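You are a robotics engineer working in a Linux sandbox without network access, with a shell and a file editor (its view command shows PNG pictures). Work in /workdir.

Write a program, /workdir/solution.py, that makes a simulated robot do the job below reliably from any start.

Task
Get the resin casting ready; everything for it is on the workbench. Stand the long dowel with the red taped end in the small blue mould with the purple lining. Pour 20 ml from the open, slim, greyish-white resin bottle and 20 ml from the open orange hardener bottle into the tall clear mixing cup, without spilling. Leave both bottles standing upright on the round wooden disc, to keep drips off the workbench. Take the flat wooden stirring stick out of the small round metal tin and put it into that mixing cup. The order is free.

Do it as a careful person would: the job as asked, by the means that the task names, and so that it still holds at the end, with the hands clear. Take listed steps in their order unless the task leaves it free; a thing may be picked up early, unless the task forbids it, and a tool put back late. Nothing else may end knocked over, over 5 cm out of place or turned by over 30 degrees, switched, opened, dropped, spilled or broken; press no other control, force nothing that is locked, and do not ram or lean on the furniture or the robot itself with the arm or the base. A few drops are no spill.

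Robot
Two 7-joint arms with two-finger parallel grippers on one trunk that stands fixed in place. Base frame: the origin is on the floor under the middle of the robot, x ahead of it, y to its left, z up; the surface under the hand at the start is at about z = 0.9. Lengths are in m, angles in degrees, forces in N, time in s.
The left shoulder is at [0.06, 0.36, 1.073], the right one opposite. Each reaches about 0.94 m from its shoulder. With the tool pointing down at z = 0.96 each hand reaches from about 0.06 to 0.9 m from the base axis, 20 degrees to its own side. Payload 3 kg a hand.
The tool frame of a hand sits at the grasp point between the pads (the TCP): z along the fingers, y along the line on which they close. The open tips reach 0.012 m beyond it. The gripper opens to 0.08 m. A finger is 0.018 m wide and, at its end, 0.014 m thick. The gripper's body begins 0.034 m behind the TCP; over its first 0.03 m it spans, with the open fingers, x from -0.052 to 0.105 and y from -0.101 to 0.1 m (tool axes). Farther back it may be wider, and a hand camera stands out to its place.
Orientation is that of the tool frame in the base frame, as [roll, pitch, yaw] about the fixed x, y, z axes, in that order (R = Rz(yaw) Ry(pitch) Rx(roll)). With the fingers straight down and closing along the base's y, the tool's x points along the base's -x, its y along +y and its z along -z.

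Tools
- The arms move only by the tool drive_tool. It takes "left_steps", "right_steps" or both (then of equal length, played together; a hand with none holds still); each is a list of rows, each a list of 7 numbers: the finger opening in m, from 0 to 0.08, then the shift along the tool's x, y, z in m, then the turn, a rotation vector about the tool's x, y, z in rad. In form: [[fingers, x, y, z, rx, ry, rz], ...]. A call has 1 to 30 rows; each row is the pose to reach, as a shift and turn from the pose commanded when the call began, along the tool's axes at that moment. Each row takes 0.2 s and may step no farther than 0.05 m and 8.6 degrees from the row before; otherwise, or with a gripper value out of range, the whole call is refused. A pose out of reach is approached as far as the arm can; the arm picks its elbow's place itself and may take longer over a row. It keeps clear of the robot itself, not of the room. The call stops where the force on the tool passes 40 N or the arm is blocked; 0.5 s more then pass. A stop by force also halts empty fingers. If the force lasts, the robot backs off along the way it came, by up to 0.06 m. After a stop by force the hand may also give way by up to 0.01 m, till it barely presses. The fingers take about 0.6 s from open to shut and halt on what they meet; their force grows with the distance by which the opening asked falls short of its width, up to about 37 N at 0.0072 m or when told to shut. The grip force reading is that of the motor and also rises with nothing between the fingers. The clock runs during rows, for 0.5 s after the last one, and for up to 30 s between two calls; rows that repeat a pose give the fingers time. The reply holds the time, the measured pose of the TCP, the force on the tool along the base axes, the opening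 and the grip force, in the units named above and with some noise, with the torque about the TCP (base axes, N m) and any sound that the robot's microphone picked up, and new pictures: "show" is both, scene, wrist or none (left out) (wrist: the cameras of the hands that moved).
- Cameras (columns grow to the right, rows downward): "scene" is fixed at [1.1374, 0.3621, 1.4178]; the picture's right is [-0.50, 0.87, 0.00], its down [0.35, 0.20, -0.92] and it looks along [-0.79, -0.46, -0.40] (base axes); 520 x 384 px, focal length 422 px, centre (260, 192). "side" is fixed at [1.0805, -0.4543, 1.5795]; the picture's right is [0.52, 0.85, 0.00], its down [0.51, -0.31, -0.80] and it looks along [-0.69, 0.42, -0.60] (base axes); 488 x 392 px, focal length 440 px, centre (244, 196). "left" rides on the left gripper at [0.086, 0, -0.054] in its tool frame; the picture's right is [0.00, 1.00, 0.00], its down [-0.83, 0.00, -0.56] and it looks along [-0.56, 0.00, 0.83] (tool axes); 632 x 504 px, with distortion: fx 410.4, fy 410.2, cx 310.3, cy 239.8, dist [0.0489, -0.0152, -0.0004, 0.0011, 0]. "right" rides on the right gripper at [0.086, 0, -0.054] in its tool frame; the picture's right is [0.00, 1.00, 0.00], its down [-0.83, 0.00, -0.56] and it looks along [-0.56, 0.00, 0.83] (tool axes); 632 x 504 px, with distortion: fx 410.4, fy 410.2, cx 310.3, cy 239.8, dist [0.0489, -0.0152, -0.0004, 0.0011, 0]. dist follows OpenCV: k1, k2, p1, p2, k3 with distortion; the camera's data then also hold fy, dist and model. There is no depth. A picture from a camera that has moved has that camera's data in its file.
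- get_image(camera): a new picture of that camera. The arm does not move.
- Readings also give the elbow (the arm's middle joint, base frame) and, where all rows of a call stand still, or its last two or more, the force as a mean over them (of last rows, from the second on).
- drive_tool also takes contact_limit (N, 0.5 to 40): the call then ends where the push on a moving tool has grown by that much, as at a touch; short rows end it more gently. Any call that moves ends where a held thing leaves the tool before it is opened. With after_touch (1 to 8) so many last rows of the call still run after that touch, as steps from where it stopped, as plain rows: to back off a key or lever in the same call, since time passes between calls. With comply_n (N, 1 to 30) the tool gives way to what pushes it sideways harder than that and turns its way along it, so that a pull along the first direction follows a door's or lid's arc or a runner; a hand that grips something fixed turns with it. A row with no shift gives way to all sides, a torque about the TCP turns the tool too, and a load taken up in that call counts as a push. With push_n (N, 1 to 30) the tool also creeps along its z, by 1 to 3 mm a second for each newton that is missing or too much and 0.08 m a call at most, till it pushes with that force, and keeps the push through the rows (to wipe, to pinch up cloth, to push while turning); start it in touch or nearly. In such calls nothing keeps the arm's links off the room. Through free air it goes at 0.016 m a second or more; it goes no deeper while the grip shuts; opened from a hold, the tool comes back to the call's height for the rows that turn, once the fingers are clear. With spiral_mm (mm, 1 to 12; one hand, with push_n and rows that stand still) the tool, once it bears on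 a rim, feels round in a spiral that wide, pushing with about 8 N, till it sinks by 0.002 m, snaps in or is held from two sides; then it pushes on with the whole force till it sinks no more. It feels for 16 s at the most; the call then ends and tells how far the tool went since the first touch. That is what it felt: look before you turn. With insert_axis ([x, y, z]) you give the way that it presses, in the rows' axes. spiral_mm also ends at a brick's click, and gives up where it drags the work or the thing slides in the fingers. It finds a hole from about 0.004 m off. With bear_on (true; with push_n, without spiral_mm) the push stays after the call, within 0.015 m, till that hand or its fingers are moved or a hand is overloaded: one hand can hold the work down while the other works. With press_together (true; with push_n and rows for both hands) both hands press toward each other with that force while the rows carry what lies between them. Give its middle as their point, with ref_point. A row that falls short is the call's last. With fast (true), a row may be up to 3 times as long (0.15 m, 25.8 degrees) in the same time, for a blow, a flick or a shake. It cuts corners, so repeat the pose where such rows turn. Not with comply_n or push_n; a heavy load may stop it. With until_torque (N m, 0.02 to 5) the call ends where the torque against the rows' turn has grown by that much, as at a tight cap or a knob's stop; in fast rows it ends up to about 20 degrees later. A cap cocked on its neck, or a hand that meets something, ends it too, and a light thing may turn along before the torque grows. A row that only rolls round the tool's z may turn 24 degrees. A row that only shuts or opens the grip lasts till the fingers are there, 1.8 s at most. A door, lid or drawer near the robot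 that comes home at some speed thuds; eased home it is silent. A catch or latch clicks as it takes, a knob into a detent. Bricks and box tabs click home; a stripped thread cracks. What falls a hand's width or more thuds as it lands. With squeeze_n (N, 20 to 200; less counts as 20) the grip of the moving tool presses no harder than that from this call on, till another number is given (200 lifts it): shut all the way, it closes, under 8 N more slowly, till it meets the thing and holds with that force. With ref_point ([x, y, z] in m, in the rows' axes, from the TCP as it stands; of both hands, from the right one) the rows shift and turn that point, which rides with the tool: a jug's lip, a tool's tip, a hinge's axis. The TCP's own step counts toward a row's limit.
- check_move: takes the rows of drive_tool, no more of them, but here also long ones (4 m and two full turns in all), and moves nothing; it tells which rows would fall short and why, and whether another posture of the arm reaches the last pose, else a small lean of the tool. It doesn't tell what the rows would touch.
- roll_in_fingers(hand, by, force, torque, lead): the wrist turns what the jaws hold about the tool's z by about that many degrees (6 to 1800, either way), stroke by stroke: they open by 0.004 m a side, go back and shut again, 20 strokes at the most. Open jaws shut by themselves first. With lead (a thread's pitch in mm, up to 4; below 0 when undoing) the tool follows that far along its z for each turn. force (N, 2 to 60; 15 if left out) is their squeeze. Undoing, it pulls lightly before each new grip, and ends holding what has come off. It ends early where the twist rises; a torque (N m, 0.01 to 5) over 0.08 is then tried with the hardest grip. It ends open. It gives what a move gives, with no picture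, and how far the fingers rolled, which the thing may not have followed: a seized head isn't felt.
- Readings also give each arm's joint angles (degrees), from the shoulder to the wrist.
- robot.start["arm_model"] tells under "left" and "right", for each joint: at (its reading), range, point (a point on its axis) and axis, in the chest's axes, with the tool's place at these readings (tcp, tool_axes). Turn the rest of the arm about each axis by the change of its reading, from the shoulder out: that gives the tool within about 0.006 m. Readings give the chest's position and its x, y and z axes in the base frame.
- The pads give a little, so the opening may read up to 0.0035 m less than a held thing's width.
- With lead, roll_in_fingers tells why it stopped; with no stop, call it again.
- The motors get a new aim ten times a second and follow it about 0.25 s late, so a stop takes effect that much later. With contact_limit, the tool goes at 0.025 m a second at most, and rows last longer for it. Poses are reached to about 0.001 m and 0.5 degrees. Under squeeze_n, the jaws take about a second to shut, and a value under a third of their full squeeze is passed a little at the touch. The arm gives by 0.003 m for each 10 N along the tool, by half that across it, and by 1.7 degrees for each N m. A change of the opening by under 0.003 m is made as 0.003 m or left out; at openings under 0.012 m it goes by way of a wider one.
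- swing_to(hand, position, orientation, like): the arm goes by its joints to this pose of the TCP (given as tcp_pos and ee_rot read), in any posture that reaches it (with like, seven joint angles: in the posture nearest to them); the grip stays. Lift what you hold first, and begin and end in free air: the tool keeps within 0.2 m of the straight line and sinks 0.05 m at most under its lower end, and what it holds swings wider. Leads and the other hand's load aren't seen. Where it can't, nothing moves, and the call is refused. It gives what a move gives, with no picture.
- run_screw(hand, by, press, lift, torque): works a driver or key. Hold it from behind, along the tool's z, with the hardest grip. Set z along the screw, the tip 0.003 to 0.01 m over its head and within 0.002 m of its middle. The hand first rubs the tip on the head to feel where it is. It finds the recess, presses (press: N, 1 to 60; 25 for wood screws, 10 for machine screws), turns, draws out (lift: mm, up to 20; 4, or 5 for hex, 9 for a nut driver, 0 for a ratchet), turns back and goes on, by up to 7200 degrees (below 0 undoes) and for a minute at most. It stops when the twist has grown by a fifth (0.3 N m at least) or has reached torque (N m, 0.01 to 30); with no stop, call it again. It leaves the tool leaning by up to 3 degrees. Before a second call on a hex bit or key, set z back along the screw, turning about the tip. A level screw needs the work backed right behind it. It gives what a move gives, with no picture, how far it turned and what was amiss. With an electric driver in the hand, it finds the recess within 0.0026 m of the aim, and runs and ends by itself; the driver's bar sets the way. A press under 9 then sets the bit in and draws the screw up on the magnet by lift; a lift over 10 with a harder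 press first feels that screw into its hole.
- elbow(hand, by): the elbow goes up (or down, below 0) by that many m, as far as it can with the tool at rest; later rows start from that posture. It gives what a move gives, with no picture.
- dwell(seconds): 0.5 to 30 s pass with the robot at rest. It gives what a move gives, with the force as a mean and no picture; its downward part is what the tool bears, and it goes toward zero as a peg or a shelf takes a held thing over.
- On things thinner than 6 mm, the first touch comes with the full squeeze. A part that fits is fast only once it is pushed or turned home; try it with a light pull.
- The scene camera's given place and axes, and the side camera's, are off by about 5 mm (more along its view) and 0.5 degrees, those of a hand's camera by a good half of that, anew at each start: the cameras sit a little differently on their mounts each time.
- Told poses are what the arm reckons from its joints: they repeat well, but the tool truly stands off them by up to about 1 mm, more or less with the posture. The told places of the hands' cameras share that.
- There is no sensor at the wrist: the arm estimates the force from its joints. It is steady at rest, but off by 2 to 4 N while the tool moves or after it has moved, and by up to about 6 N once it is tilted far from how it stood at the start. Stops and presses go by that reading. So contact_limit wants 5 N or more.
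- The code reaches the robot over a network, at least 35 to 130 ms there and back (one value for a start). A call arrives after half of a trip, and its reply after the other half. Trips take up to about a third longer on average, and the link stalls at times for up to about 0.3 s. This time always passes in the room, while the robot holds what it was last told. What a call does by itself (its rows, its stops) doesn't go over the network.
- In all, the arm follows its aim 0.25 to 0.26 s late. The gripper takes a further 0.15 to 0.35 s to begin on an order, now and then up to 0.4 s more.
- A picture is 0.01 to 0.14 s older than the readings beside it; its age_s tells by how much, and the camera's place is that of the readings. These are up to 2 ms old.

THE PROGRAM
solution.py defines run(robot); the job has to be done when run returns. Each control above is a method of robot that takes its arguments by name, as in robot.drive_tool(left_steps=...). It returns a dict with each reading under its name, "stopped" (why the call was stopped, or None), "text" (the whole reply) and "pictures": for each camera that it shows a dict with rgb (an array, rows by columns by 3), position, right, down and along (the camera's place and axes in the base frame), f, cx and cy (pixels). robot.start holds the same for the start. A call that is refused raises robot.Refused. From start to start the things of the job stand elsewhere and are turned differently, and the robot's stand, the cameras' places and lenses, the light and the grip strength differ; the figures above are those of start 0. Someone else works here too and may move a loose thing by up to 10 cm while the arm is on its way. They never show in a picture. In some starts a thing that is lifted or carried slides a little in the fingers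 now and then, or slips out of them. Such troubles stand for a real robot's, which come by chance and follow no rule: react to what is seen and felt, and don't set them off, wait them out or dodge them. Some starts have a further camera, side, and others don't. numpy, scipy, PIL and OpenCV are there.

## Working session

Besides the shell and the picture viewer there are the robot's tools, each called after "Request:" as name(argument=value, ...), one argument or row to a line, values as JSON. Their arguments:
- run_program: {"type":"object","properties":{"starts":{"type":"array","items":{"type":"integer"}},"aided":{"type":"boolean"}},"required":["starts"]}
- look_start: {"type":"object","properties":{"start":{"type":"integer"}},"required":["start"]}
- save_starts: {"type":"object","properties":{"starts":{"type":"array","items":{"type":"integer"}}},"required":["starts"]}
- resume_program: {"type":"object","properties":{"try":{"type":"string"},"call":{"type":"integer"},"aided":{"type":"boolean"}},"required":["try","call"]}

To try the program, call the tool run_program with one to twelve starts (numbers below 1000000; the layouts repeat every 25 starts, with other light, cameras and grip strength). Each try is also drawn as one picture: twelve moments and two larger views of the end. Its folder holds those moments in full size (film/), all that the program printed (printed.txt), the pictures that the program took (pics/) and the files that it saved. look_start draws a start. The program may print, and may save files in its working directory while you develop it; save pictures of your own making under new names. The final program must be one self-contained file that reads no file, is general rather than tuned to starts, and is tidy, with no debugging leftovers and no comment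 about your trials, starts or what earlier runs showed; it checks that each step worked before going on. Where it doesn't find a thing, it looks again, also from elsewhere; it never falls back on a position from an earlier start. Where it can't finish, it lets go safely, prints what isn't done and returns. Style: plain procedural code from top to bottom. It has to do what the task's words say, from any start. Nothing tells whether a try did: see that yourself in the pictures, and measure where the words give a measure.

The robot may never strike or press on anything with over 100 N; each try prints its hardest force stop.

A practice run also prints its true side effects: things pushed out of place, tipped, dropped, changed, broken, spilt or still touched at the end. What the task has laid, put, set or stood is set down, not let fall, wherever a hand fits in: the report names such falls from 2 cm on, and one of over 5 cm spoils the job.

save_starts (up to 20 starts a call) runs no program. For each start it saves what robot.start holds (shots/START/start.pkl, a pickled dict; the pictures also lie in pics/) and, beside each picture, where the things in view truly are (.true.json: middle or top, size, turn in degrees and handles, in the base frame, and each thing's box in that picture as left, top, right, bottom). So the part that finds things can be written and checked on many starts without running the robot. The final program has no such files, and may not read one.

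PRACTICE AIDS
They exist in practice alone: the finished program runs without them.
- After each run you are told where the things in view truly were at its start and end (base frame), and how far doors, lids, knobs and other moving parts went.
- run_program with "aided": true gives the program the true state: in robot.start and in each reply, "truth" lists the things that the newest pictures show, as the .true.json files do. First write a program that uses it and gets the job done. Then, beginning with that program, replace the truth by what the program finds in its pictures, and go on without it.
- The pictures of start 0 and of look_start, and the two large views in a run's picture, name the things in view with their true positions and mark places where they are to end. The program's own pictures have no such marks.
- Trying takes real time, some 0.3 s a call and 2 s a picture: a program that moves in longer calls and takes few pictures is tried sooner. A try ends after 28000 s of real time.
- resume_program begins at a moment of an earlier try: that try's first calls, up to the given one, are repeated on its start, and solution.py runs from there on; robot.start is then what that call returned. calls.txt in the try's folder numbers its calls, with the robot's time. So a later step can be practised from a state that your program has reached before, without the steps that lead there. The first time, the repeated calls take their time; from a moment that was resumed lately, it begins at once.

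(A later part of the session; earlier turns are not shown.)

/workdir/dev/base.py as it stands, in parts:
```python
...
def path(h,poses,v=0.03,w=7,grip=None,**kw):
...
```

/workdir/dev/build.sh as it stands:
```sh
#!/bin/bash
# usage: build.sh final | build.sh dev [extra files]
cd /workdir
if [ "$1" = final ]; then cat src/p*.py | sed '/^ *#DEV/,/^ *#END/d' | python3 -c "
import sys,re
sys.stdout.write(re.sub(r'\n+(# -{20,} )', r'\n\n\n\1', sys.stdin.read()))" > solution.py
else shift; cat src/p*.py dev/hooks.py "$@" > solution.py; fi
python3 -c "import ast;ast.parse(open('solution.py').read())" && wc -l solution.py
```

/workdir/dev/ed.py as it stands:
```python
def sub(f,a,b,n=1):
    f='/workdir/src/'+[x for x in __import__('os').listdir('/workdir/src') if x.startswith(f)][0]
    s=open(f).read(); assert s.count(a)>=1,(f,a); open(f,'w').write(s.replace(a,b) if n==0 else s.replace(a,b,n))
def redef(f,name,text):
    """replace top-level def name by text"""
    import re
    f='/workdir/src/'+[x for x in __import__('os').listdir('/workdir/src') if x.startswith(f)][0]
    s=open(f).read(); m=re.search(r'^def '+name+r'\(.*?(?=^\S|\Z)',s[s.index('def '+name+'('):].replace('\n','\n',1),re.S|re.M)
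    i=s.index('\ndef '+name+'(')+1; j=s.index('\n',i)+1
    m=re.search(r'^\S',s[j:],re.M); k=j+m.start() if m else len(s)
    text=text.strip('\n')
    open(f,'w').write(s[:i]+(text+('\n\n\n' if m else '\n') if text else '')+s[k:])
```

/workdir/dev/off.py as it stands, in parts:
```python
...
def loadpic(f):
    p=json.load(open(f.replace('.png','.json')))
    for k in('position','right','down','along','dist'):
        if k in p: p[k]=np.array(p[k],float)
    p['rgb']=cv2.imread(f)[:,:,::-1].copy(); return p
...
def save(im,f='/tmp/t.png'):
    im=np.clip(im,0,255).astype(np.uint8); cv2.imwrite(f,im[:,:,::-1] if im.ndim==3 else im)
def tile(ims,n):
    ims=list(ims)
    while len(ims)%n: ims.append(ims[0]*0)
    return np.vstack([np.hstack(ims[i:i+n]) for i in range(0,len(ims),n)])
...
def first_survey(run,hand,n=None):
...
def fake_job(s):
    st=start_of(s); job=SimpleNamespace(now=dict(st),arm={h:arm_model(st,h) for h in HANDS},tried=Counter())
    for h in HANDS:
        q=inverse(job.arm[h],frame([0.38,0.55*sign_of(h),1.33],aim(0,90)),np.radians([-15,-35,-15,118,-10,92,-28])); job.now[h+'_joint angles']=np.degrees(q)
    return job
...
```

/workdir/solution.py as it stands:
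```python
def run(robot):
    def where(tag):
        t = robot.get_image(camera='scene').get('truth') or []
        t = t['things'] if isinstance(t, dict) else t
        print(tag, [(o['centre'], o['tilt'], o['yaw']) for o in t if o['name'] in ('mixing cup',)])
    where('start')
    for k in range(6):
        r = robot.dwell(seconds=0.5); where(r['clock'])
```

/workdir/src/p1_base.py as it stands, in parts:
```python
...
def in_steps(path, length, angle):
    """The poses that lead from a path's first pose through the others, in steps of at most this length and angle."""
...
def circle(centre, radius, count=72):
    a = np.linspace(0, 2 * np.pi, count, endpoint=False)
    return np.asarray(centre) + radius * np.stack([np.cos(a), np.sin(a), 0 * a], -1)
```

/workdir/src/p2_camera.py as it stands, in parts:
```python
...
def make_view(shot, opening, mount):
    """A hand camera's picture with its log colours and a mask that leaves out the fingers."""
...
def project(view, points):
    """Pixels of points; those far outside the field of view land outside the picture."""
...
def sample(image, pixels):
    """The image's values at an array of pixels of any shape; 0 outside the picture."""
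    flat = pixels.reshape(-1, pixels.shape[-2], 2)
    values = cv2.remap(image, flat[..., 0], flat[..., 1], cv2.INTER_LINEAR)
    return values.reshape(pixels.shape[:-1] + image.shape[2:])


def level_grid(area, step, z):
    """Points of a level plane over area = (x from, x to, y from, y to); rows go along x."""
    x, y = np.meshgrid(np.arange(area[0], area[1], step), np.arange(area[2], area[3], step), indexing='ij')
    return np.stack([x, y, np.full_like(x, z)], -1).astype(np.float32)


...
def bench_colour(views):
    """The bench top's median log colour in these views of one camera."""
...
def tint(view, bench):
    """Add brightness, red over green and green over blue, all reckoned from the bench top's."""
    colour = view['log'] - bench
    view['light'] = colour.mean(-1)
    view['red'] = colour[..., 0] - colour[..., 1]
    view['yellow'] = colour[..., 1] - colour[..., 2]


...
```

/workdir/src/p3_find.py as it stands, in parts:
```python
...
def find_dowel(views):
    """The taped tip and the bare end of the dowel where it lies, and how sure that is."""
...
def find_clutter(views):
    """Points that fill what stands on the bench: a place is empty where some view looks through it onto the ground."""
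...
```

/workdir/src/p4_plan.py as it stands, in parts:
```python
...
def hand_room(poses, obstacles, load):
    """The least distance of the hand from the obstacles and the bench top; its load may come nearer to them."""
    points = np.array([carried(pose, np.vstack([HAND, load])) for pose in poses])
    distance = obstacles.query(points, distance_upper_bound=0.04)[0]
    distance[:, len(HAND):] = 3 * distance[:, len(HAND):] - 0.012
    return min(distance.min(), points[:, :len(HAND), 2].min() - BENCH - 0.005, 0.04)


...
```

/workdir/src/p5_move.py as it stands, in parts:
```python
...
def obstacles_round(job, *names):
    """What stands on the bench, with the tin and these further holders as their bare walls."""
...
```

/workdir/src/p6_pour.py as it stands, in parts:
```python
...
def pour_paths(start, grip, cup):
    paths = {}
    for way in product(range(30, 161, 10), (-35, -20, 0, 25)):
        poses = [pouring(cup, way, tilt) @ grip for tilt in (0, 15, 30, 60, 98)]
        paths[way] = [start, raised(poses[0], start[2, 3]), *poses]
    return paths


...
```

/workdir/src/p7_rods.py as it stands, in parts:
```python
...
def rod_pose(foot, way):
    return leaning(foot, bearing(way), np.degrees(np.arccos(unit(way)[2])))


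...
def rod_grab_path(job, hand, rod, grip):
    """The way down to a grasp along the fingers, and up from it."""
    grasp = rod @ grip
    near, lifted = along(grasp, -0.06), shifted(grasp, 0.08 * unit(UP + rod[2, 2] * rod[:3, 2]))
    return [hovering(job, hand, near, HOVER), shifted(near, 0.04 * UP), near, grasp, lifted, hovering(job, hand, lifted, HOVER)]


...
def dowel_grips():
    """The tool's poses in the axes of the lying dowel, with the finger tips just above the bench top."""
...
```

Request:
resume_program(
  try="020_start19",
  call=84,
  aided=true,
)

```text
start 19: the program ran to its end; ended at 144 s after 13 calls; force stops 0; side effects: resin bottle tipped; resin bottle is still touched; picture: runs/023_start19/film.png
truly, at the start (base frame, m): taped dowel middle [0.362, 0.282, 0.903], turned -7.0 degrees; silicone mould middle [0.398, 0.103, 0.931], turned 90.0 degrees; resin bottle middle [0.565, -0.057, 0.96], turned -73.0 degrees; mixing cup middle [0.665, -0.129, 0.947], turned -95.0 degrees; round table top middle [0.338, -0.367, 0.909], turned -68.0 degrees; hardener bottle middle [0.701, -0.003, 0.96], turned 59.0 degrees; stirring stick middle [0.571, 0.231, 0.954], turned 85.0 degrees; resin box lid middle [0.424, 0.379, 1.042], turned to 36.5 degrees (shut 0.0, open 170.0); stick tin middle [0.56, 0.22, 0.934], turned 90.0 degrees; measuring cup middle [0.569, 0.132, 0.916], turned -120.0 degrees; crumpled cling film middle [0.398, 0.098, 0.918]; putty plug middle [0.771, 0.145, 1.007], turned 90.0 degrees; plywood offcut middle [0.415, 0.141, 0.906], turned 94.0 degrees; measuring cup middle [0.575, 0.064, 0.916], turned 110.0 degrees; resin box middle [0.423, 0.379, 0.963], turned 60.0 degrees; vase middle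 [0.771, 0.145, 0.96], turned 90.0 degrees
truly, at the end (base frame, m): taped dowel middle [0.362, 0.282, 0.903], turned -7.0 degrees; silicone mould middle [0.398, 0.103, 0.931], turned 90.0 degrees; resin bottle middle [0.665, -0.198, 1.034], turned 6.0 degrees; mixing cup middle [0.674, -0.123, 0.947], turned -95.0 degrees; round table top middle [0.338, -0.367, 0.909], turned -68.0 degrees; hardener bottle middle [0.701, -0.003, 0.96], turned 59.0 degrees; stirring stick middle [0.571, 0.231, 0.954], turned 85.0 degrees; bottle cap middle [0.7, -0.3, 0.908], turned 90.0 degrees; bottle cap middle [0.7, -0.37, 0.908], turned 90.0 degrees; measuring cup middle [0.575, 0.064, 0.916], turned 110.0 degrees; putty plug middle [0.771, 0.145, 1.007], turned 90.0 degrees; resin box lid middle [0.424, 0.379, 1.042], turned to 36.5 degrees (shut 0.0, open 170.0); measuring cup middle [0.569, 0.132, 0.916], turned -120.0 degrees; vase middle [0.771, 0.145, 0.96], turned 90.0 degrees; masking tape middle [0.65, -0.5, 0.917], turned 90.0 degrees; screwdriver middle [0.9, -0.366, 0.915], turned 90.0 degrees
truly, parts that move: resin box lid turns from 0 (shut) to 170 (open) degrees: 36.5 at the start, 36.5 to 36.5 on the way, 36.5 at the end
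start [([0.665, -0.129, 0.947], 0, -95.0)]
138.6 [([0.665, -0.129, 0.947], 0, -95.0)]
139.7 [([0.674, -0.123, 0.947], 0, -95.0)]
140.8 [([0.674, -0.123, 0.947], 0, -95.0)]
141.9 [([0.674, -0.123, 0.947], 0, -95.0)]
143.0 [([0.674, -0.123, 0.947], 0, -95.0)]
144.1 [([0.674, -0.123, 0.947], 0, -95.0)]
```

```bash
cd /workdir && sed -i 's/range(6)/range(5)/; s/seconds=0.5/seconds=3/' solution.py
```

```text
(no output)
```

Request:
resume_program(
  try="020_start19",
  call=83,
  aided=true,
)

```text
start 19: the program ran to its end; ended at 154 s after 11 calls; force stops 0; side effects: resin bottle tipped; resin bottle is still touched; picture: runs/024_start19/film.png
truly, at the start (base frame, m): taped dowel middle [0.362, 0.282, 0.903], turned -7.0 degrees; silicone mould middle [0.398, 0.103, 0.931], turned 90.0 degrees; resin bottle middle [0.565, -0.057, 0.96], turned -73.0 degrees; mixing cup middle [0.665, -0.129, 0.947], turned -95.0 degrees; round table top middle [0.338, -0.367, 0.909], turned -68.0 degrees; hardener bottle middle [0.701, -0.003, 0.96], turned 59.0 degrees; stirring stick middle [0.571, 0.231, 0.954], turned 85.0 degrees; resin box lid middle [0.424, 0.379, 1.042], turned to 36.5 degrees (shut 0.0, open 170.0); stick tin middle [0.56, 0.22, 0.934], turned 90.0 degrees; measuring cup middle [0.569, 0.132, 0.916], turned -120.0 degrees; crumpled cling film middle [0.398, 0.098, 0.918]; putty plug middle [0.771, 0.145, 1.007], turned 90.0 degrees; plywood offcut middle [0.415, 0.141, 0.906], turned 94.0 degrees; measuring cup middle [0.575, 0.064, 0.916], turned 110.0 degrees; resin box middle [0.423, 0.379, 0.963], turned 60.0 degrees; vase middle [0.771, 0.145, 0.96], turned 90.0 degrees
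truly, at the end (base frame, m): taped dowel middle [0.362, 0.282, 0.903], turned -7.0 degrees; silicone mould middle [0.398, 0.103, 0.931], turned 90.0 degrees; resin bottle middle [0.664, -0.198, 1.032], turned 10.0 degrees; mixing cup middle [0.665, -0.129, 0.947], turned -95.0 degrees; round table top middle [0.338, -0.367, 0.909], turned -68.0 degrees; hardener bottle middle [0.701, -0.003, 0.96], turned 59.0 degrees; stirring stick middle [0.571, 0.231, 0.954], turned 85.0 degrees; bottle cap middle [0.7, -0.3, 0.908], turned 90.0 degrees; bottle cap middle [0.7, -0.37, 0.908], turned 90.0 degrees; measuring cup middle [0.575, 0.064, 0.916], turned 110.0 degrees; putty plug middle [0.771, 0.145, 1.007], turned 90.0 degrees; resin box lid middle [0.424, 0.379, 1.042], turned to 36.5 degrees (shut 0.0, open 170.0); measuring cup middle [0.569, 0.132, 0.916], turned -120.0 degrees; vase middle [0.771, 0.145, 0.96], turned 90.0 degrees; masking tape middle [0.65, -0.5, 0.917], turned 90.0 degrees; screwdriver middle [0.9, -0.366, 0.915], turned 90.0 degrees
truly, parts that move: resin box lid turns from 0 (shut) to 170 (open) degrees: 36.5 at the start, 36.5 to 36.5 on the way, 36.5 at the end
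start [([0.665, -0.129, 0.947], 0, -95.0)]
139.1 [([0.665, -0.129, 0.947], 0, -95.0)]
142.7 [([0.665, -0.129, 0.947], 0, -95.0)]
146.3 [([0.665, -0.129, 0.947], 0, -95.0)]
149.9 [([0.665, -0.129, 0.947], 0, -95.0)]
153.5 [([0.665, -0.129, 0.947], 0, -95.0)]
```

```bash
cd /workdir && cat dev/mc_bottle.py | head -50; grep -n -A14 "^def pouring" src/p6_pour.py
```

```text
exec(open('/workdir/dev/off.py').read())
cv2.setNumThreads(1)
run=sys.argv[1]; rng=np.random.default_rng(int(sys.argv[2])); D=load_run(run); es=surveys(D)[0]; s=sno(run)
V=[entry_view(D,e) for e in es]; C=find_clutter(V); T=truth(s); o=np.r_[np.array(T['stick tin']['centre'][:2])-[0.56,0.22],0]
job=fake_job(s); P={n:at_height(T[NAMES[n]]['centre'],BENCH) for n in('cup','tin','resin','hardener')}; job.rods={}
for n in('cup','resin','hardener'): C=without(C,P[n],0.06)
low=cKDTree(C[C[:,2]<0.945][:,:2]); n=0
col=lambda f:np.vstack([column(f,0.025,0.1),column(f,0.013,0.135)])
while n<int(sys.argv[3]):
    u=lambda a,b,c,d:o+[rng.uniform(a,b),rng.uniform(c,d),BENCH]
    cup,res,hard,disc=u(.5,.76,-.15,0),u(.34,.64,-.38,0),u(.48,.82,-.42,.06),u(.32,.46,-.41,-.29)
    if min(apart(cup,res),apart(cup,hard))<0.09 or apart(res,hard)<0.075 or min(apart(disc,res),apart(disc,hard))<0.15: continue
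    if min(low.query(np.array([res,hard])[:,:2])[0].min(),low.query(cup[:2])[0]-0.015)<0.035: continue
    n+=1; job.found=dict(P,cup=cup); t=time.time(); out=[]
    for foot,oth,alone in((res,hard,True),(hard,disc+DISC_HEIGHT*UP+0.048*heading(180),False)):
        job.clutter=np.vstack([C,col(oth)]); ob=obstacles_round(job,'cup'); paths=grab_paths(foot)
        F=options(job,'right',paths,ob,fingers(0.08)); out.append(f'grab {len(set(f[1] for f in F))} {F[0][0] if F else 0:.2f}')
        if not F: continue
        _,az,q=F[0]; arm=job.arm['right']
        for p in in_steps(paths[az],0.03,12): q=inverse(arm,p,q)
        hold=SimpleNamespace(grip=BOTTLE_GRIP); pp=pour_paths(paths[az][-1],BOTTLE_GRIP,cup); F=options(job,'right',pp,ob,bottle_load(hold),q); out.append(f'pour {len(F)} {F[0][0] if F else 0:.2f}')
        if not F: continue
        w=F[0][1]
        for p in in_steps(pp[w][:3],0.03,12): q=inverse(arm,p,q)
        F=options(job,'right',place_paths(raised(pp[w][2],paths[az][-1][2,3]),BOTTLE_GRIP,disc,alone),ob,bottle_load(hold),q); out.append(f'disc {len(F)} {F[0][0] if F else 0:.2f} |')
    print(*[(p-o)[:2].round(2) for p in(cup,res,hard,disc)],*out,flush=True)
33:def pouring(cup, way, tilt):
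34-    """A bottle's pose at some tilt, with its lip over the cup and its body just clear of the rim.
35-
36-    way gives the azimuth toward which it tilts and how far it is spun about its own axis."""
37-    azimuth, spin = way
38-    sin, cos = np.sin(np.radians(tilt)), np.cos(np.radians(tilt))
39-    neck, length = BOTTLE[-1]
40-    bulge = BOTTLE[1, 0] - neck
41-    to_rim = min(length, (CUP_RADIUS - 0.008 + bulge * cos) / max(sin, 0.01))
42-    lip = cup - 0.008 * heading(azimuth) + (CUP_HEIGHT + 0.021 + bulge * sin + to_rim * max(cos, 0)) * UP
43-    axes = turn(UP, azimuth) @ turn([0, 1, 0], tilt)
44-    return frame(lip - axes @ [neck, 0, length], axes @ turn(UP, spin))
45-
46-
47-def pour_paths(start, grip, cup):
```

```bash
cd /workdir
export OMP_NUM_THREADS=1 OPENBLAS_NUM_THREADS=1
(timeout 500 python3 dev/mc_bottle.py 020_start19 5 40 > /tmp/old.txt &) ; sleep 8; python3 - <<'E'
import sys; sys.path.insert(0,'/workdir/dev')
from ed import *
sub('p6','(CUP_RADIUS - 0.008 + bulge * cos)','(CUP_RADIUS + 0.01 + bulge * cos)')
sub('p6','(0, 15, 30, 60, 98)','(0, 30, 45, 60, 98)')
sub('p6','its body just clear of the rim','its body clear of the rim')
E
timeout 500 python3 dev/mc_bottle.py 020_start19 5 40 > /tmp/new.txt; sleep 5; for f in old new; do wc -l /tmp/$f.txt; grep -o "pour [0-9]* [0-9.]*" /tmp/$f.txt | awk '{s+=$3; n++; if($2==0)z++; if($3<0.15)w++} END{print n,s/n,"none",z+0,"weak",w+0}'; grep -c "grab 0 " /tmp/$f.txt; done; grep -E "grab 0 |pour 0 " /tmp/new.txt
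```

```text
0 /tmp/old.txt
0
0 /tmp/new.txt
0Traceback (most recent call last):
  File "/workdir/dev/mc_bottle.py", line 4, in <module>
    V=[entry_view(D,e) for e in es]; C=find_clutter(V); T=truth(s); o=np.r_[np.array(T['stick tin']['centre'][:2])-[0.56,0.22],0]
                                                                                     ~^^^^^^^^^^^^^
KeyError: 'stick tin'
Traceback (most recent call last):
  File "/workdir/dev/mc_bottle.py", line 4, in <module>
    V=[entry_view(D,e) for e in es]; C=find_clutter(V); T=truth(s); o=np.r_[np.array(T['stick tin']['centre'][:2])-[0.56,0.22],0]
                                                                                     ~^^^^^^^^^^^^^
KeyError: 'stick tin'
awk: cmd. line:1: fatal: division by zero attempted
awk: cmd. line:1: fatal: division by zero attempted
```

```bash
cd /workdir && export OMP_NUM_THREADS=1 OPENBLAS_NUM_THREADS=1
cp dev/mc_bottle.py /tmp/mc_old.py; python3 - <<'E'
s=open('/tmp/mc_old.py').read()
s=s.replace("cv2.setNumThreads(1)","cv2.setNumThreads(1)\nexec(open('/workdir/src_old2/p6_pour.py').read())")
open('/tmp/mc_old.py','w').write(s)
E
timeout 520 python3 /tmp/mc_old.py 017_start3014 5 40 > /tmp/old.txt & timeout 520 python3 dev/mc_bottle.py 017_start3014 5 40 > /tmp/new.txt; wait; for f in old new; do wc -l /tmp/$f.txt; grep -o "pour [0-9]* [0-9.]*" /tmp/$f.txt | awk '{s+=$3; n++; if($2==0)z++; if($3<0.15)w++} END{print n,s/n,"none",z+0,"weak",w+0}'; grep -c "grab 0 " /tmp/$f.txt; done; grep -E "grab 0 |pour 0 " /tmp/new.txt
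```

```text
40 /tmp/old.txt
79 0.451392 none 1 weak 1
1
40 /tmp/new.txt
79 0.452405 none 1 weak 1
1
[ 0.72 -0.09] [ 0.37 -0.13] [ 0.49 -0.17] [ 0.37 -0.36] grab 1 0.13 pour 0 0.00 grab 13 0.88 pour 20 0.43 disc 27 0.78 |
[ 0.74 -0.13] [ 0.57 -0.08] [ 0.51 -0.12] [ 0.36 -0.37] grab 0 0.00 grab 15 0.89 pour 18 0.44 disc 26 0.78 |
```

```bash
cd /workdir && dev/build.sh final && cp solution.py dev/final_v2.py
```

```text
1635 solution.py
```

Request:
run_program(
  starts=[20,21,22,23,24],
)

```text
start 20: the program ran to its end; ended at 858 s after 500 calls; force stops 0; side effects: none; picture: runs/025_start20/film.png
truly, at the start (base frame, m): taped dowel middle [0.362, 0.282, 0.903], turned -7.0 degrees; silicone mould middle [0.398, 0.103, 0.931], turned 90.0 degrees; resin bottle middle [0.577, -0.289, 0.96], turned -9.0 degrees; mixing cup middle [0.626, -0.049, 0.947], turned 26.0 degrees; round table top middle [0.375, -0.314, 0.909], turned 26.0 degrees; hardener bottle middle [0.795, -0.171, 0.96], turned -110.0 degrees; stirring stick middle [0.571, 0.231, 0.954], turned 85.0 degrees; resin box lid middle [0.424, 0.379, 1.042], turned to 36.5 degrees (shut 0.0, open 170.0); stick tin middle [0.56, 0.22, 0.934], turned 90.0 degrees; resin box middle [0.423, 0.379, 0.963], turned 60.0 degrees; measuring cup middle [0.569, 0.132, 0.916], turned -120.0 degrees; plywood offcut middle [0.415, 0.141, 0.906], turned 94.0 degrees; crumpled cling film middle [0.398, 0.098, 0.918]; measuring cup middle [0.575, 0.064, 0.916], turned 110.0 degrees; putty plug middle [0.771, 0.145, 1.007], turned 90.0 degrees; vase middle [0.771, 0.145, 0.96], turned 90.0 degrees
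truly, at the end (base frame, m): taped dowel middle [0.341, 0.136, 1.011], turned -30.0 degrees; silicone mould middle [0.399, 0.103, 0.931], turned 91.0 degrees; resin bottle middle [0.325, -0.3, 0.978], turned 96.0 degrees; mixing cup middle [0.626, -0.049, 0.947], turned 26.0 degrees; round table top middle [0.375, -0.314, 0.909], turned 26.0 degrees; hardener bottle middle [0.42, -0.327, 0.978], turned 115.0 degrees; stirring stick middle [0.637, -0.055, 0.958], turned -21.0 degrees; resin box lid middle [0.424, 0.379, 1.042], turned to 36.5 degrees (shut 0.0, open 170.0); sheathing tape middle [0.43, -0.6, 0.93], turned 90.0 degrees; resin box middle [0.423, 0.379, 0.963], turned 60.0 degrees; tape scrap middle [0.355, 0.621, 0.911], turned 26.0 degrees; paint stand middle [0.409, 0.636, 0.925], turned 24.0 degrees; paint stand middle [0.259, 0.688, 0.925], turned 82.0 degrees
truly, parts that move: resin box lid turns from 0 (shut) to 170 (open) degrees: 36.5 at the start, 36.5 to 36.5 on the way, 36.5 at the end
Poured 20.1 ml of resin.
Poured 20.1 ml of hardener.

start 21: the program ran to its end; ended at 818 s after 500 calls; force stops 0; side effects: none; picture: runs/025_start21/film.png
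truly, at the start (base frame, m): taped dowel middle [0.362, 0.232, 0.903], turned -7.0 degrees; silicone mould middle [0.398, 0.053, 0.931], turned 90.0 degrees; resin bottle middle [0.385, -0.213, 0.96], turned 9.0 degrees; mixing cup middle [0.605, -0.117, 0.947], turned 121.0 degrees; round table top middle [0.356, -0.425, 0.909], turned -2.0 degrees; hardener bottle middle [0.71, -0.16, 0.96], turned 51.0 degrees; stirring stick middle [0.571, 0.181, 0.954], turned 85.0 degrees; resin box lid middle [0.424, 0.329, 1.042], turned to 36.5 degrees (shut 0.0, open 170.0); stick tin middle [0.56, 0.17, 0.934], turned 90.0 degrees; resin box middle [0.423, 0.329, 0.963], turned 60.0 degrees; measuring cup middle [0.569, 0.082, 0.916], turned -120.0 degrees; plywood offcut middle [0.415, 0.091, 0.906], turned 94.0 degrees; crumpled cling film middle [0.398, 0.048, 0.918]; putty plug middle [0.771, 0.095, 1.007], turned 90.0 degrees; measuring cup middle [0.575, 0.014, 0.916], turned 110.0 degrees; vase middle [0.771, 0.095, 0.96], turned 90.0 degrees
truly, at the end (base frame, m): taped dowel middle [0.328, 0.071, 1.008], turned -14.0 degrees; silicone mould middle [0.398, 0.053, 0.931], turned 90.0 degrees; resin bottle middle [0.31, -0.413, 0.978], turned 65.0 degrees; mixing cup middle [0.605, -0.117, 0.947], turned 121.0 degrees; round table top middle [0.356, -0.425, 0.909], turned -2.0 degrees; hardener bottle middle [0.406, -0.426, 0.978], turned 81.0 degrees; stirring stick middle [0.61, -0.114, 0.961], turned 137.0 degrees; resin box lid middle [0.424, 0.329, 1.042], turned to 36.5 degrees (shut 0.0, open 170.0); sheathing tape middle [0.43, -0.65, 0.93], turned 90.0 degrees; paint stand middle [0.409, 0.586, 0.925], turned 24.0 degrees; tape scrap middle [0.355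, 0.571, 0.911], turned 26.0 degrees; paint stand middle [0.378, 0.67, 0.924], turned 102.0 degrees; paint stand middle [0.259, 0.638, 0.925], turned 82.0 degrees; resin box middle [0.423, 0.329, 0.963], turned 60.0 degrees
truly, parts that move: resin box lid turns from 0 (shut) to 170 (open) degrees: 36.5 at the start, 36.5 to 36.5 on the way, 36.5 at the end
Poured 20.9 ml of resin.
Poured 21.4 ml of hardener.

start 22: the program ran to its end; ended at 800 s after 491 calls; force stops 0; side effects: none; picture: runs/025_start22/film.png
truly, at the start (base frame, m): taped dowel middle [0.412, 0.332, 0.903], turned -7.0 degrees; silicone mould middle [0.448, 0.153, 0.931], turned 90.0 degrees; resin bottle middle [0.553, 0.051, 0.96], turned 165.0 degrees; mixing cup middle [0.643, -0.02, 0.947], turned 168.0 degrees; round table top middle [0.401, -0.334, 0.909], turned 30.0 degrees; hardener bottle middle [0.798, 0.033, 0.96], turned 173.0 degrees; stirring stick middle [0.621, 0.281, 0.954], turned 85.0 degrees; resin box lid middle [0.474, 0.429, 1.042], turned to 36.5 degrees (shut 0.0, open 170.0); stick tin middle [0.61, 0.27, 0.934], turned 90.0 degrees; resin box middle [0.473, 0.429, 0.963], turned 60.0 degrees; measuring cup middle [0.619, 0.182, 0.916], turned -120.0 degrees; plywood offcut middle [0.465, 0.191, 0.906], turned 94.0 degrees; crumpled cling film middle [0.448, 0.148, 0.918]; putty scrap middle [0.686, -0.144, 0.901], turned 62.0 degrees; putty plug middle [0.82, 0.195, 1.007], turned 90.0 degrees; measuring cup middle [0.625, 0.114, 0.916], turned 110.0 degrees
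truly, at the end (base frame, m): taped dowel middle [0.392, 0.186, 1.011], turned -30.0 degrees; silicone mould middle [0.449, 0.153, 0.931], turned 90.0 degrees; resin bottle middle [0.353, -0.335, 0.978], turned -30.0 degrees; mixing cup middle [0.643, -0.02, 0.947], turned 168.0 degrees; round table top middle [0.401, -0.334, 0.909], turned 30.0 degrees; hardener bottle middle [0.446, -0.321, 0.978], turned -96.0 degrees; stirring stick middle [0.657, -0.023, 0.958], turned -13.0 degrees; resin box lid middle [0.474, 0.429, 1.042], turned to 36.5 degrees (shut 0.0, open 170.0); resin box middle [0.473, 0.429, 0.963], turned 60.0 degrees; sheathing tape middle [0.48, -0.55, 0.93], turned 90.0 degrees; tape scrap middle [0.405, 0.671, 0.911], turned 26.0 degrees; tape measure middle [0.38, -0.73, 0.933], turned 110.0 degrees; paint stand middle [0.459, 0.686, 0.925], turned 24.0 degrees
truly, parts that move: resin box lid turns from 0 (shut) to 170 (open) degrees: 36.5 at the start, 36.5 to 36.5 on the way, 36.5 at the end
Poured 20.4 ml of resin.
Poured 19.6 ml of hardener.

start 23: the program ran to its end; ended at 906 s after 559 calls; force stops 0; side effects: none; picture: runs/025_start23/film.png
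truly, at the start (base frame, m): taped dowel middle [0.538, 0.247, 0.903], turned -3.0 degrees; silicone mould middle [0.448, 0.053, 0.931], turned 90.0 degrees; resin bottle middle [0.371, -0.202, 0.96], turned 110.0 degrees; mixing cup middle [0.594, -0.119, 0.947], turned 18.0 degrees; round table top middle [0.428, -0.432, 0.909], turned -154.0 degrees; hardener bottle middle [0.701, -0.186, 0.96], turned 87.0 degrees; stirring stick middle [0.621, 0.181, 0.954], turned 85.0 degrees; resin box lid middle [0.474, 0.329, 1.042], turned to 36.5 degrees (shut 0.0, open 170.0); stick tin middle [0.61, 0.17, 0.934], turned 90.0 degrees; resin box middle [0.473, 0.329, 0.963], turned 60.0 degrees; putty plug middle [0.82, 0.095, 1.007], turned 90.0 degrees; measuring cup middle [0.619, 0.082, 0.916], turned -120.0 degrees; bottle cap middle [0.75, -0.35, 0.908], turned 90.0 degrees; putty scrap middle [0.686, -0.244, 0.901], turned 62.0 degrees; plywood offcut middle [0.465, 0.091, 0.906], turned 94.0 degrees; bottle cap middle [0.75, -0.42, 0.908], turned 90.0 degrees
truly, at the end (base frame, m): taped dowel middle [0.481, 0.111, 1.011], turned -120.0 degrees; silicone mould middle [0.448, 0.053, 0.931], turned 90.0 degrees; resin bottle middle [0.387, -0.407, 0.978], turned 109.0 degrees; mixing cup middle [0.594, -0.119, 0.947], turned 18.0 degrees; round table top middle [0.428, -0.432, 0.909], turned -154.0 degrees; hardener bottle middle [0.475, -0.431, 0.978], turned -153.0 degrees; stirring stick middle [0.606, -0.124, 0.958], turned -26.0 degrees; resin box lid middle [0.474, 0.329, 1.042], turned to 36.5 degrees (shut 0.0, open 170.0); tape scrap middle [0.405, 0.571, 0.911], turned 26.0 degrees; sheathing tape middle [0.48, -0.65, 0.93], turned 90.0 degrees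; paint stand middle [0.459, 0.586, 0.925], turned 24.0 degrees; paint stand middle [0.309, 0.638, 0.925], turned 82.0 degrees; paint stand middle [0.428, 0.67, 0.924], turned 102.0 degrees; resin box middle [0.473, 0.329, 0.963], turned 60.0 degrees
truly, parts that move: resin box lid turns from 0 (shut) to 170 (open) degrees: 36.5 at the start, 36.5 to 36.5 on the way, 36.5 at the end
Setback in standing the dowel in the mould: there is no clear way to take the dowel
Poured 20.1 ml of resin.
Poured 20.4 ml of hardener.

start 24: the program ran to its end; ended at 779 s after 487 calls; force stops 0; side effects: none; picture: runs/025_start24/film.png
truly, at the start (base frame, m): taped dowel middle [0.362, 0.282, 0.903], turned -7.0 degrees; silicone mould middle [0.398, 0.103, 0.931], turned 90.0 degrees; resin bottle middle [0.606, -0.1, 0.96], turned 138.0 degrees; mixing cup middle [0.515, -0.027, 0.947], turned -5.0 degrees; round table top middle [0.351, -0.273, 0.909], turned 8.0 degrees; hardener bottle middle [0.609, -0.338, 0.96], turned 85.0 degrees; stirring stick middle [0.571, 0.231, 0.954], turned 85.0 degrees; resin box lid middle [0.424, 0.379, 1.042], turned to 36.5 degrees (shut 0.0, open 170.0); stick tin middle [0.56, 0.22, 0.934], turned 90.0 degrees; resin box middle [0.423, 0.379, 0.963], turned 60.0 degrees; measuring cup middle [0.569, 0.132, 0.916], turned -120.0 degrees; plywood offcut middle [0.415, 0.141, 0.906], turned 94.0 degrees; putty plug middle [0.771, 0.145, 1.007], turned 90.0 degrees; crumpled cling film middle [0.398, 0.098, 0.918]; measuring cup middle [0.575, 0.064, 0.916], turned 110.0 degrees; putty scrap middle [0.636, -0.194, 0.901], turned 62.0 degrees
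truly, at the end (base frame, m): taped dowel middle [0.342, 0.137, 1.011], turned -30.0 degrees; silicone mould middle [0.399, 0.103, 0.931], turned 91.0 degrees; resin bottle middle [0.304, -0.273, 0.978], turned -102.0 degrees; mixing cup middle [0.515, -0.027, 0.947], turned -5.0 degrees; round table top middle [0.351, -0.273, 0.909], turned 8.0 degrees; hardener bottle middle [0.398, -0.287, 0.978], turned -125.0 degrees; stirring stick middle [0.516, -0.03, 0.961], turned 20.0 degrees; resin box lid middle [0.424, 0.379, 1.042], turned to 36.5 degrees (shut 0.0, open 170.0); sheathing tape middle [0.43, -0.6, 0.93], turned 90.0 degrees; resin box middle [0.423, 0.379, 0.963], turned 60.0 degrees; tape scrap middle [0.355, 0.621, 0.911], turned 26.0 degrees; paint stand middle [0.409, 0.636, 0.925], turned 24.0 degrees; paint stand middle [0.259, 0.688, 0.925], turned 82.0 degrees
truly, parts that move: resin box lid turns from 0 (shut) to 170 (open) degrees: 36.5 at the start, 36.5 to 36.5 on the way, 36.5 at the end
Poured 19.1 ml of resin.
Poured 19.4 ml of hardener.
```

```bash
cd /workdir; cat > /tmp/a.py <<'E'
exec(open('/workdir/dev/off.py').read())
ims=[]
for r in ['018_start%d'%s for s in range(15,20)]+['025_start%d'%s for s in range(20,25)]:
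    im=cv2.imread(sorted(glob.glob(f'/workdir/runs/{r}/film/*.png'))[-1])[:,:,::-1]
    im=cv2.resize(im,(480,360),interpolation=cv2.INTER_AREA).copy(); cv2.putText(im,r[-2:],(5,25),0,0.8,(255,255,0),2); ims.append(im)
save(tile(ims,4))
E
python3 /tmp/a.py; sed -n '/^def surveys/,/^def /p' dev/off.py; cat dev/mc_dowel.py | head -30
```

```text
def surveys(D):
    """list of (entries) of each survey"""
    S=[e for e in D['pics'] if e['tag']=='survey']; n=20 if int(os.path.basename(D['run'])[:3])>=12 else 16
    return [S[i:i+n] for i in range(0,len(S)-n+1,n)]
def truth_in(es,name):
exec(open('/workdir/dev/off.py').read())
cv2.setNumThreads(1)
LOG=[]
def note(job,*a): LOG.append(a)
run=sys.argv[1]; rng=np.random.default_rng(int(sys.argv[2])); D=load_run(run); es=surveys(D)[3]; s=sno(run)
V=[entry_view(D,e) for e in es]; C=find_clutter(V); T=truth(s); o=np.r_[np.array(T['stick tin']['centre'][:2])-[0.56,0.22],0]
job=fake_job(s); job.found={n:at_height(T[NAMES[n]]['centre'],BENCH) for n in('cup','tin','mould')}; job.clutter=C; job.rods={}
ob=obstacles_round(job,'cup','mould'); low=cKDTree(C[C[:,2]<0.945][:,:2]); n=0
while n<int(sys.argv[3]):
    c=o+[rng.uniform(0.32,0.6),rng.uniform(0.25,0.53),BENCH+DOWEL_RADIUS]; az=rng.uniform(0,360); d=leaning(c-0.12*heading(az),az,90)
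    clear=low.query(rod_points(d,0,0.24)[:,:2])[0].min()
    if clear<0.008: continue
    n+=1; job.tried=Counter(); LOG.clear(); t=time.time()
    try: plan_rod(job,'dowel',d,(0.06,DOWEL_LENGTH),dowel_grips(),lambda a,g:dowel_place_paths(a,g,job.found['mould'],ob),ob)
    except Trouble as x: pass
    print((c-o)[:2].round(2),round(az),round(clear*1000),LOG[0][1],LOG[0][4],LOG[1][3],round(time.time()-t),flush=True)
```

View /tmp/t.png

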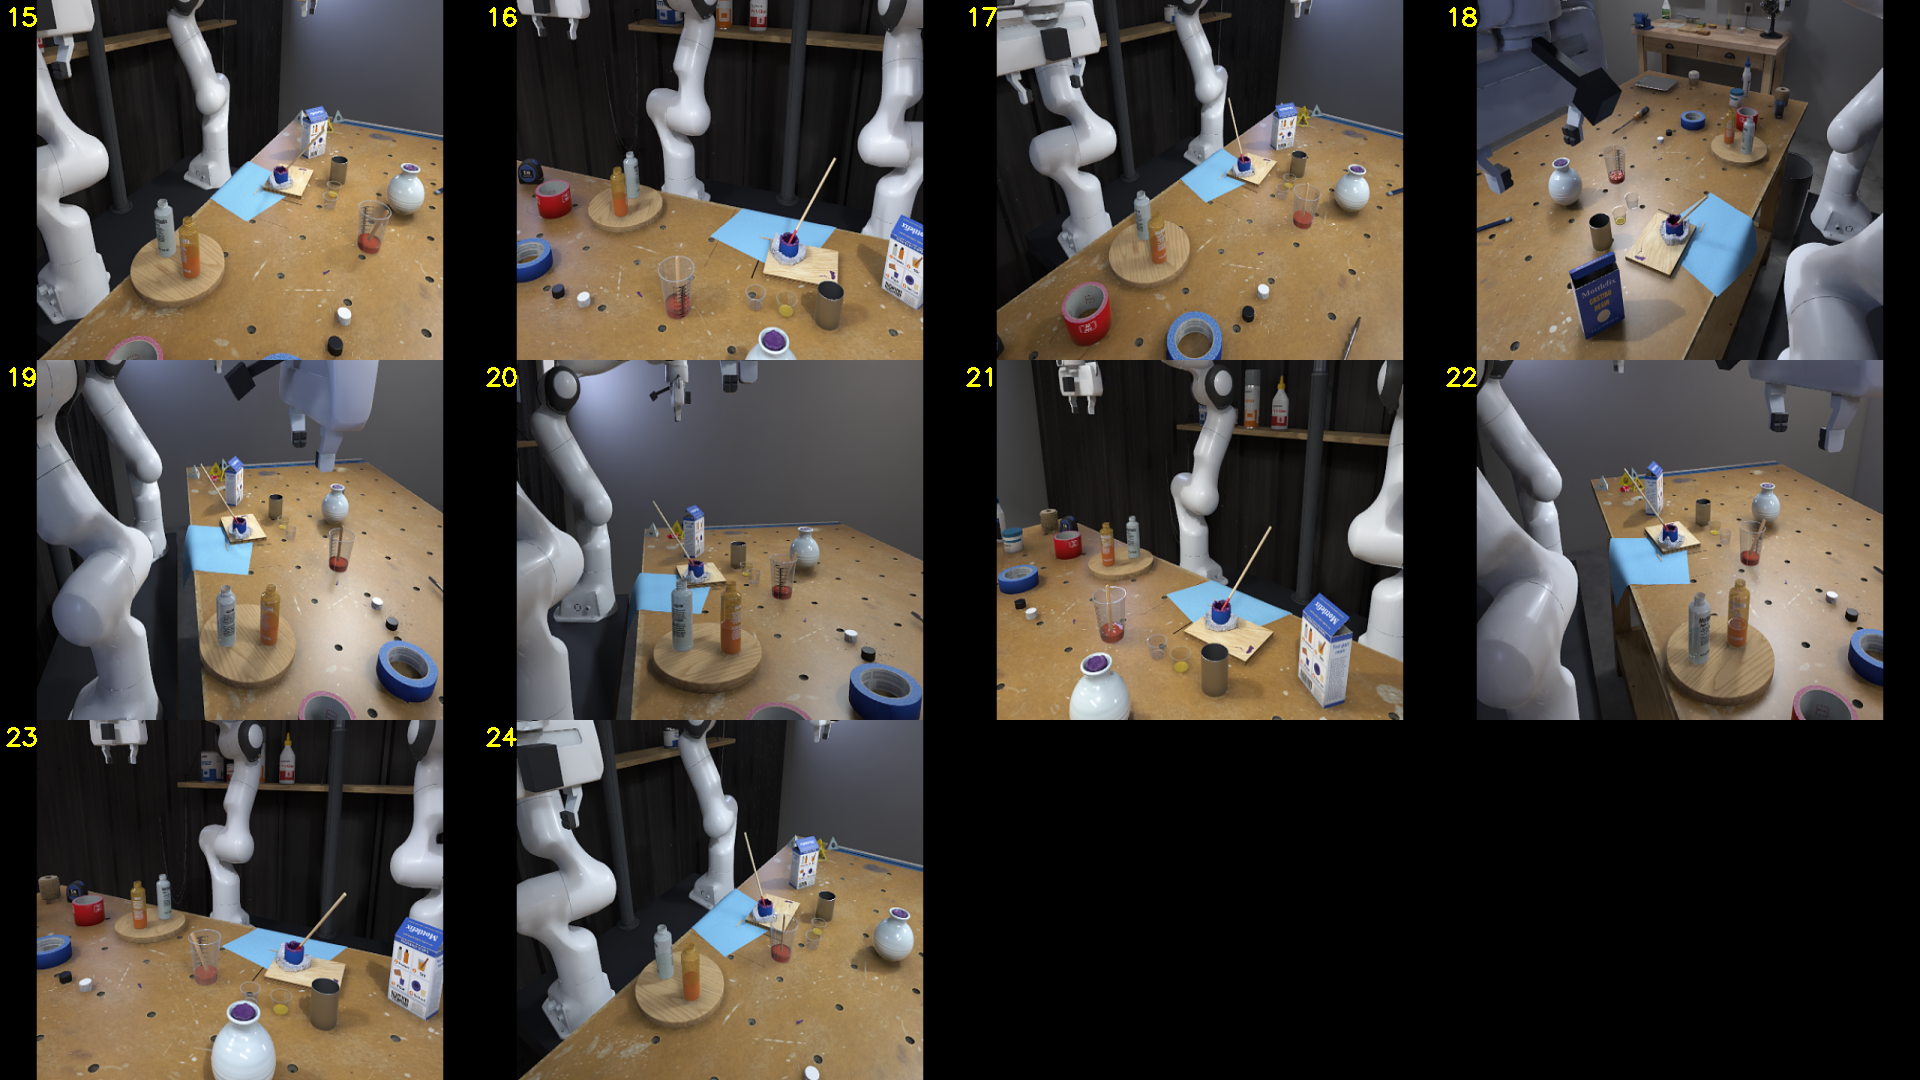

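```bash
cd /workdir && cat >> dev/off.py <<'E'
def final_surveys(run):
    """lists of the views of each survey of a run without log"""
    run='/workdir/runs/'+run
    cal={h:first_survey(run,h)[1] for h in HANDS}
    fs=[f for f in sorted(glob.glob(run+'/pics/*.png'),key=lambda f:int(os.path.basename(f).split('_')[0])) if '/000_' not in f]
    hi=[f for f in fs if json.load(open(f.replace('.png','.json')))['position'][2]>1.29]
    out=[]
    for i in range(0,len(hi)-19,20):
        def load(i=i):
            V=[]
            for h,part in zip(HANDS,(hi[i:i+10],hi[i+10:i+20])):
                assert all(h in f for f in part),part
                W=[make_view(loadpic(f),0.08,cal[h]) for f in part]; B=bench_colour(W)
                for v in W: tint(v,B)
                V+=W
            return V
        out.append(load)
    return out
E
cat > /tmp/a.py <<'E'
exec(open('/workdir/dev/off.py').read())
LOG=[]
def note(job,*a): LOG.append(a)
S=final_surveys('025_start23'); print(len(S))
ims=[]
for k in range(0,5):
    V=S[k](); job=fake_job(0); job.views=V; job.clutter=find_clutter(V); job.found={}; job.seen={}; job.rods={}
    tip,end,sc=find_dowel(V); d=rod_pose(tip,end-tip); ob=obstacles_round(job,'cup','mould')
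    pickle.dump((tip,end,ob,job.found),open(f'/tmp/s23_{k}.pkl','wb'))
    tree=cKDTree(ob); res=[]
    for key,g in dowel_grips().items():
        p=rod_grab_path(job,'left',d,g); res.append((round(hand_room(in_steps(p,0.03,12),tree,NOTHING)*1000,1),key))
    print(k,tip.round(3),end.round(3),round(sc,2),sorted(res)[::-1][:6])
    if k in(3,4):
        im=np.zeros((500,500,3)); 
        for p in ob[np.argsort(ob[:,2])]:
            u=int((0.5-p[1])*1000); w=int((0.8-p[0])*1000); c=(p[2]-0.9)/0.17
            cv2.circle(im,(u,w),2,(255*c,255*(1-c),100),-1)
        cv2.line(im,(int((0.5-tip[1])*1000),int((0.8-tip[0])*1000)),(int((0.5-end[1])*1000),int((0.8-end[0])*1000)),(255,255,255),3); ims.append(im)
        if k==3:
            G=level_grid((0.3,0.8,0,0.5),0.001,0.9)[::-1,::-1].copy(); ims.append(sample(V[6]['rgb'],project(V[6],G))[:500,:500].astype(float))
save(tile(ims,3))
E
python3 /tmp/a.py
```

```text
6Traceback (most recent call last):
  File "/tmp/a.py", line 8, in <module>
    tip,end,sc=find_dowel(V); d=rod_pose(tip,end-tip); ob=obstacles_round(job,'cup','mould')
                                                          ~~~~~~~~~~~~~~~^^^^^^^^^^^^^^^^^^^
  File "/workdir/src/p5_move.py", line 182, in obstacles_round
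    points = np.vstack([without(points, locate(job, name), radius + 0.02), column(locate(job, name), radius, height)])
                                        ~~~~~~^^^^^^^^^^^
  File "/workdir/src/p5_move.py", line 161, in locate
    note(job, 'locate', name, foot.round(4), round(score, 2), dev_error(job, name, foot))
                                                              ^^^^^^^^^
NameError: name 'dev_error' is not defined
```

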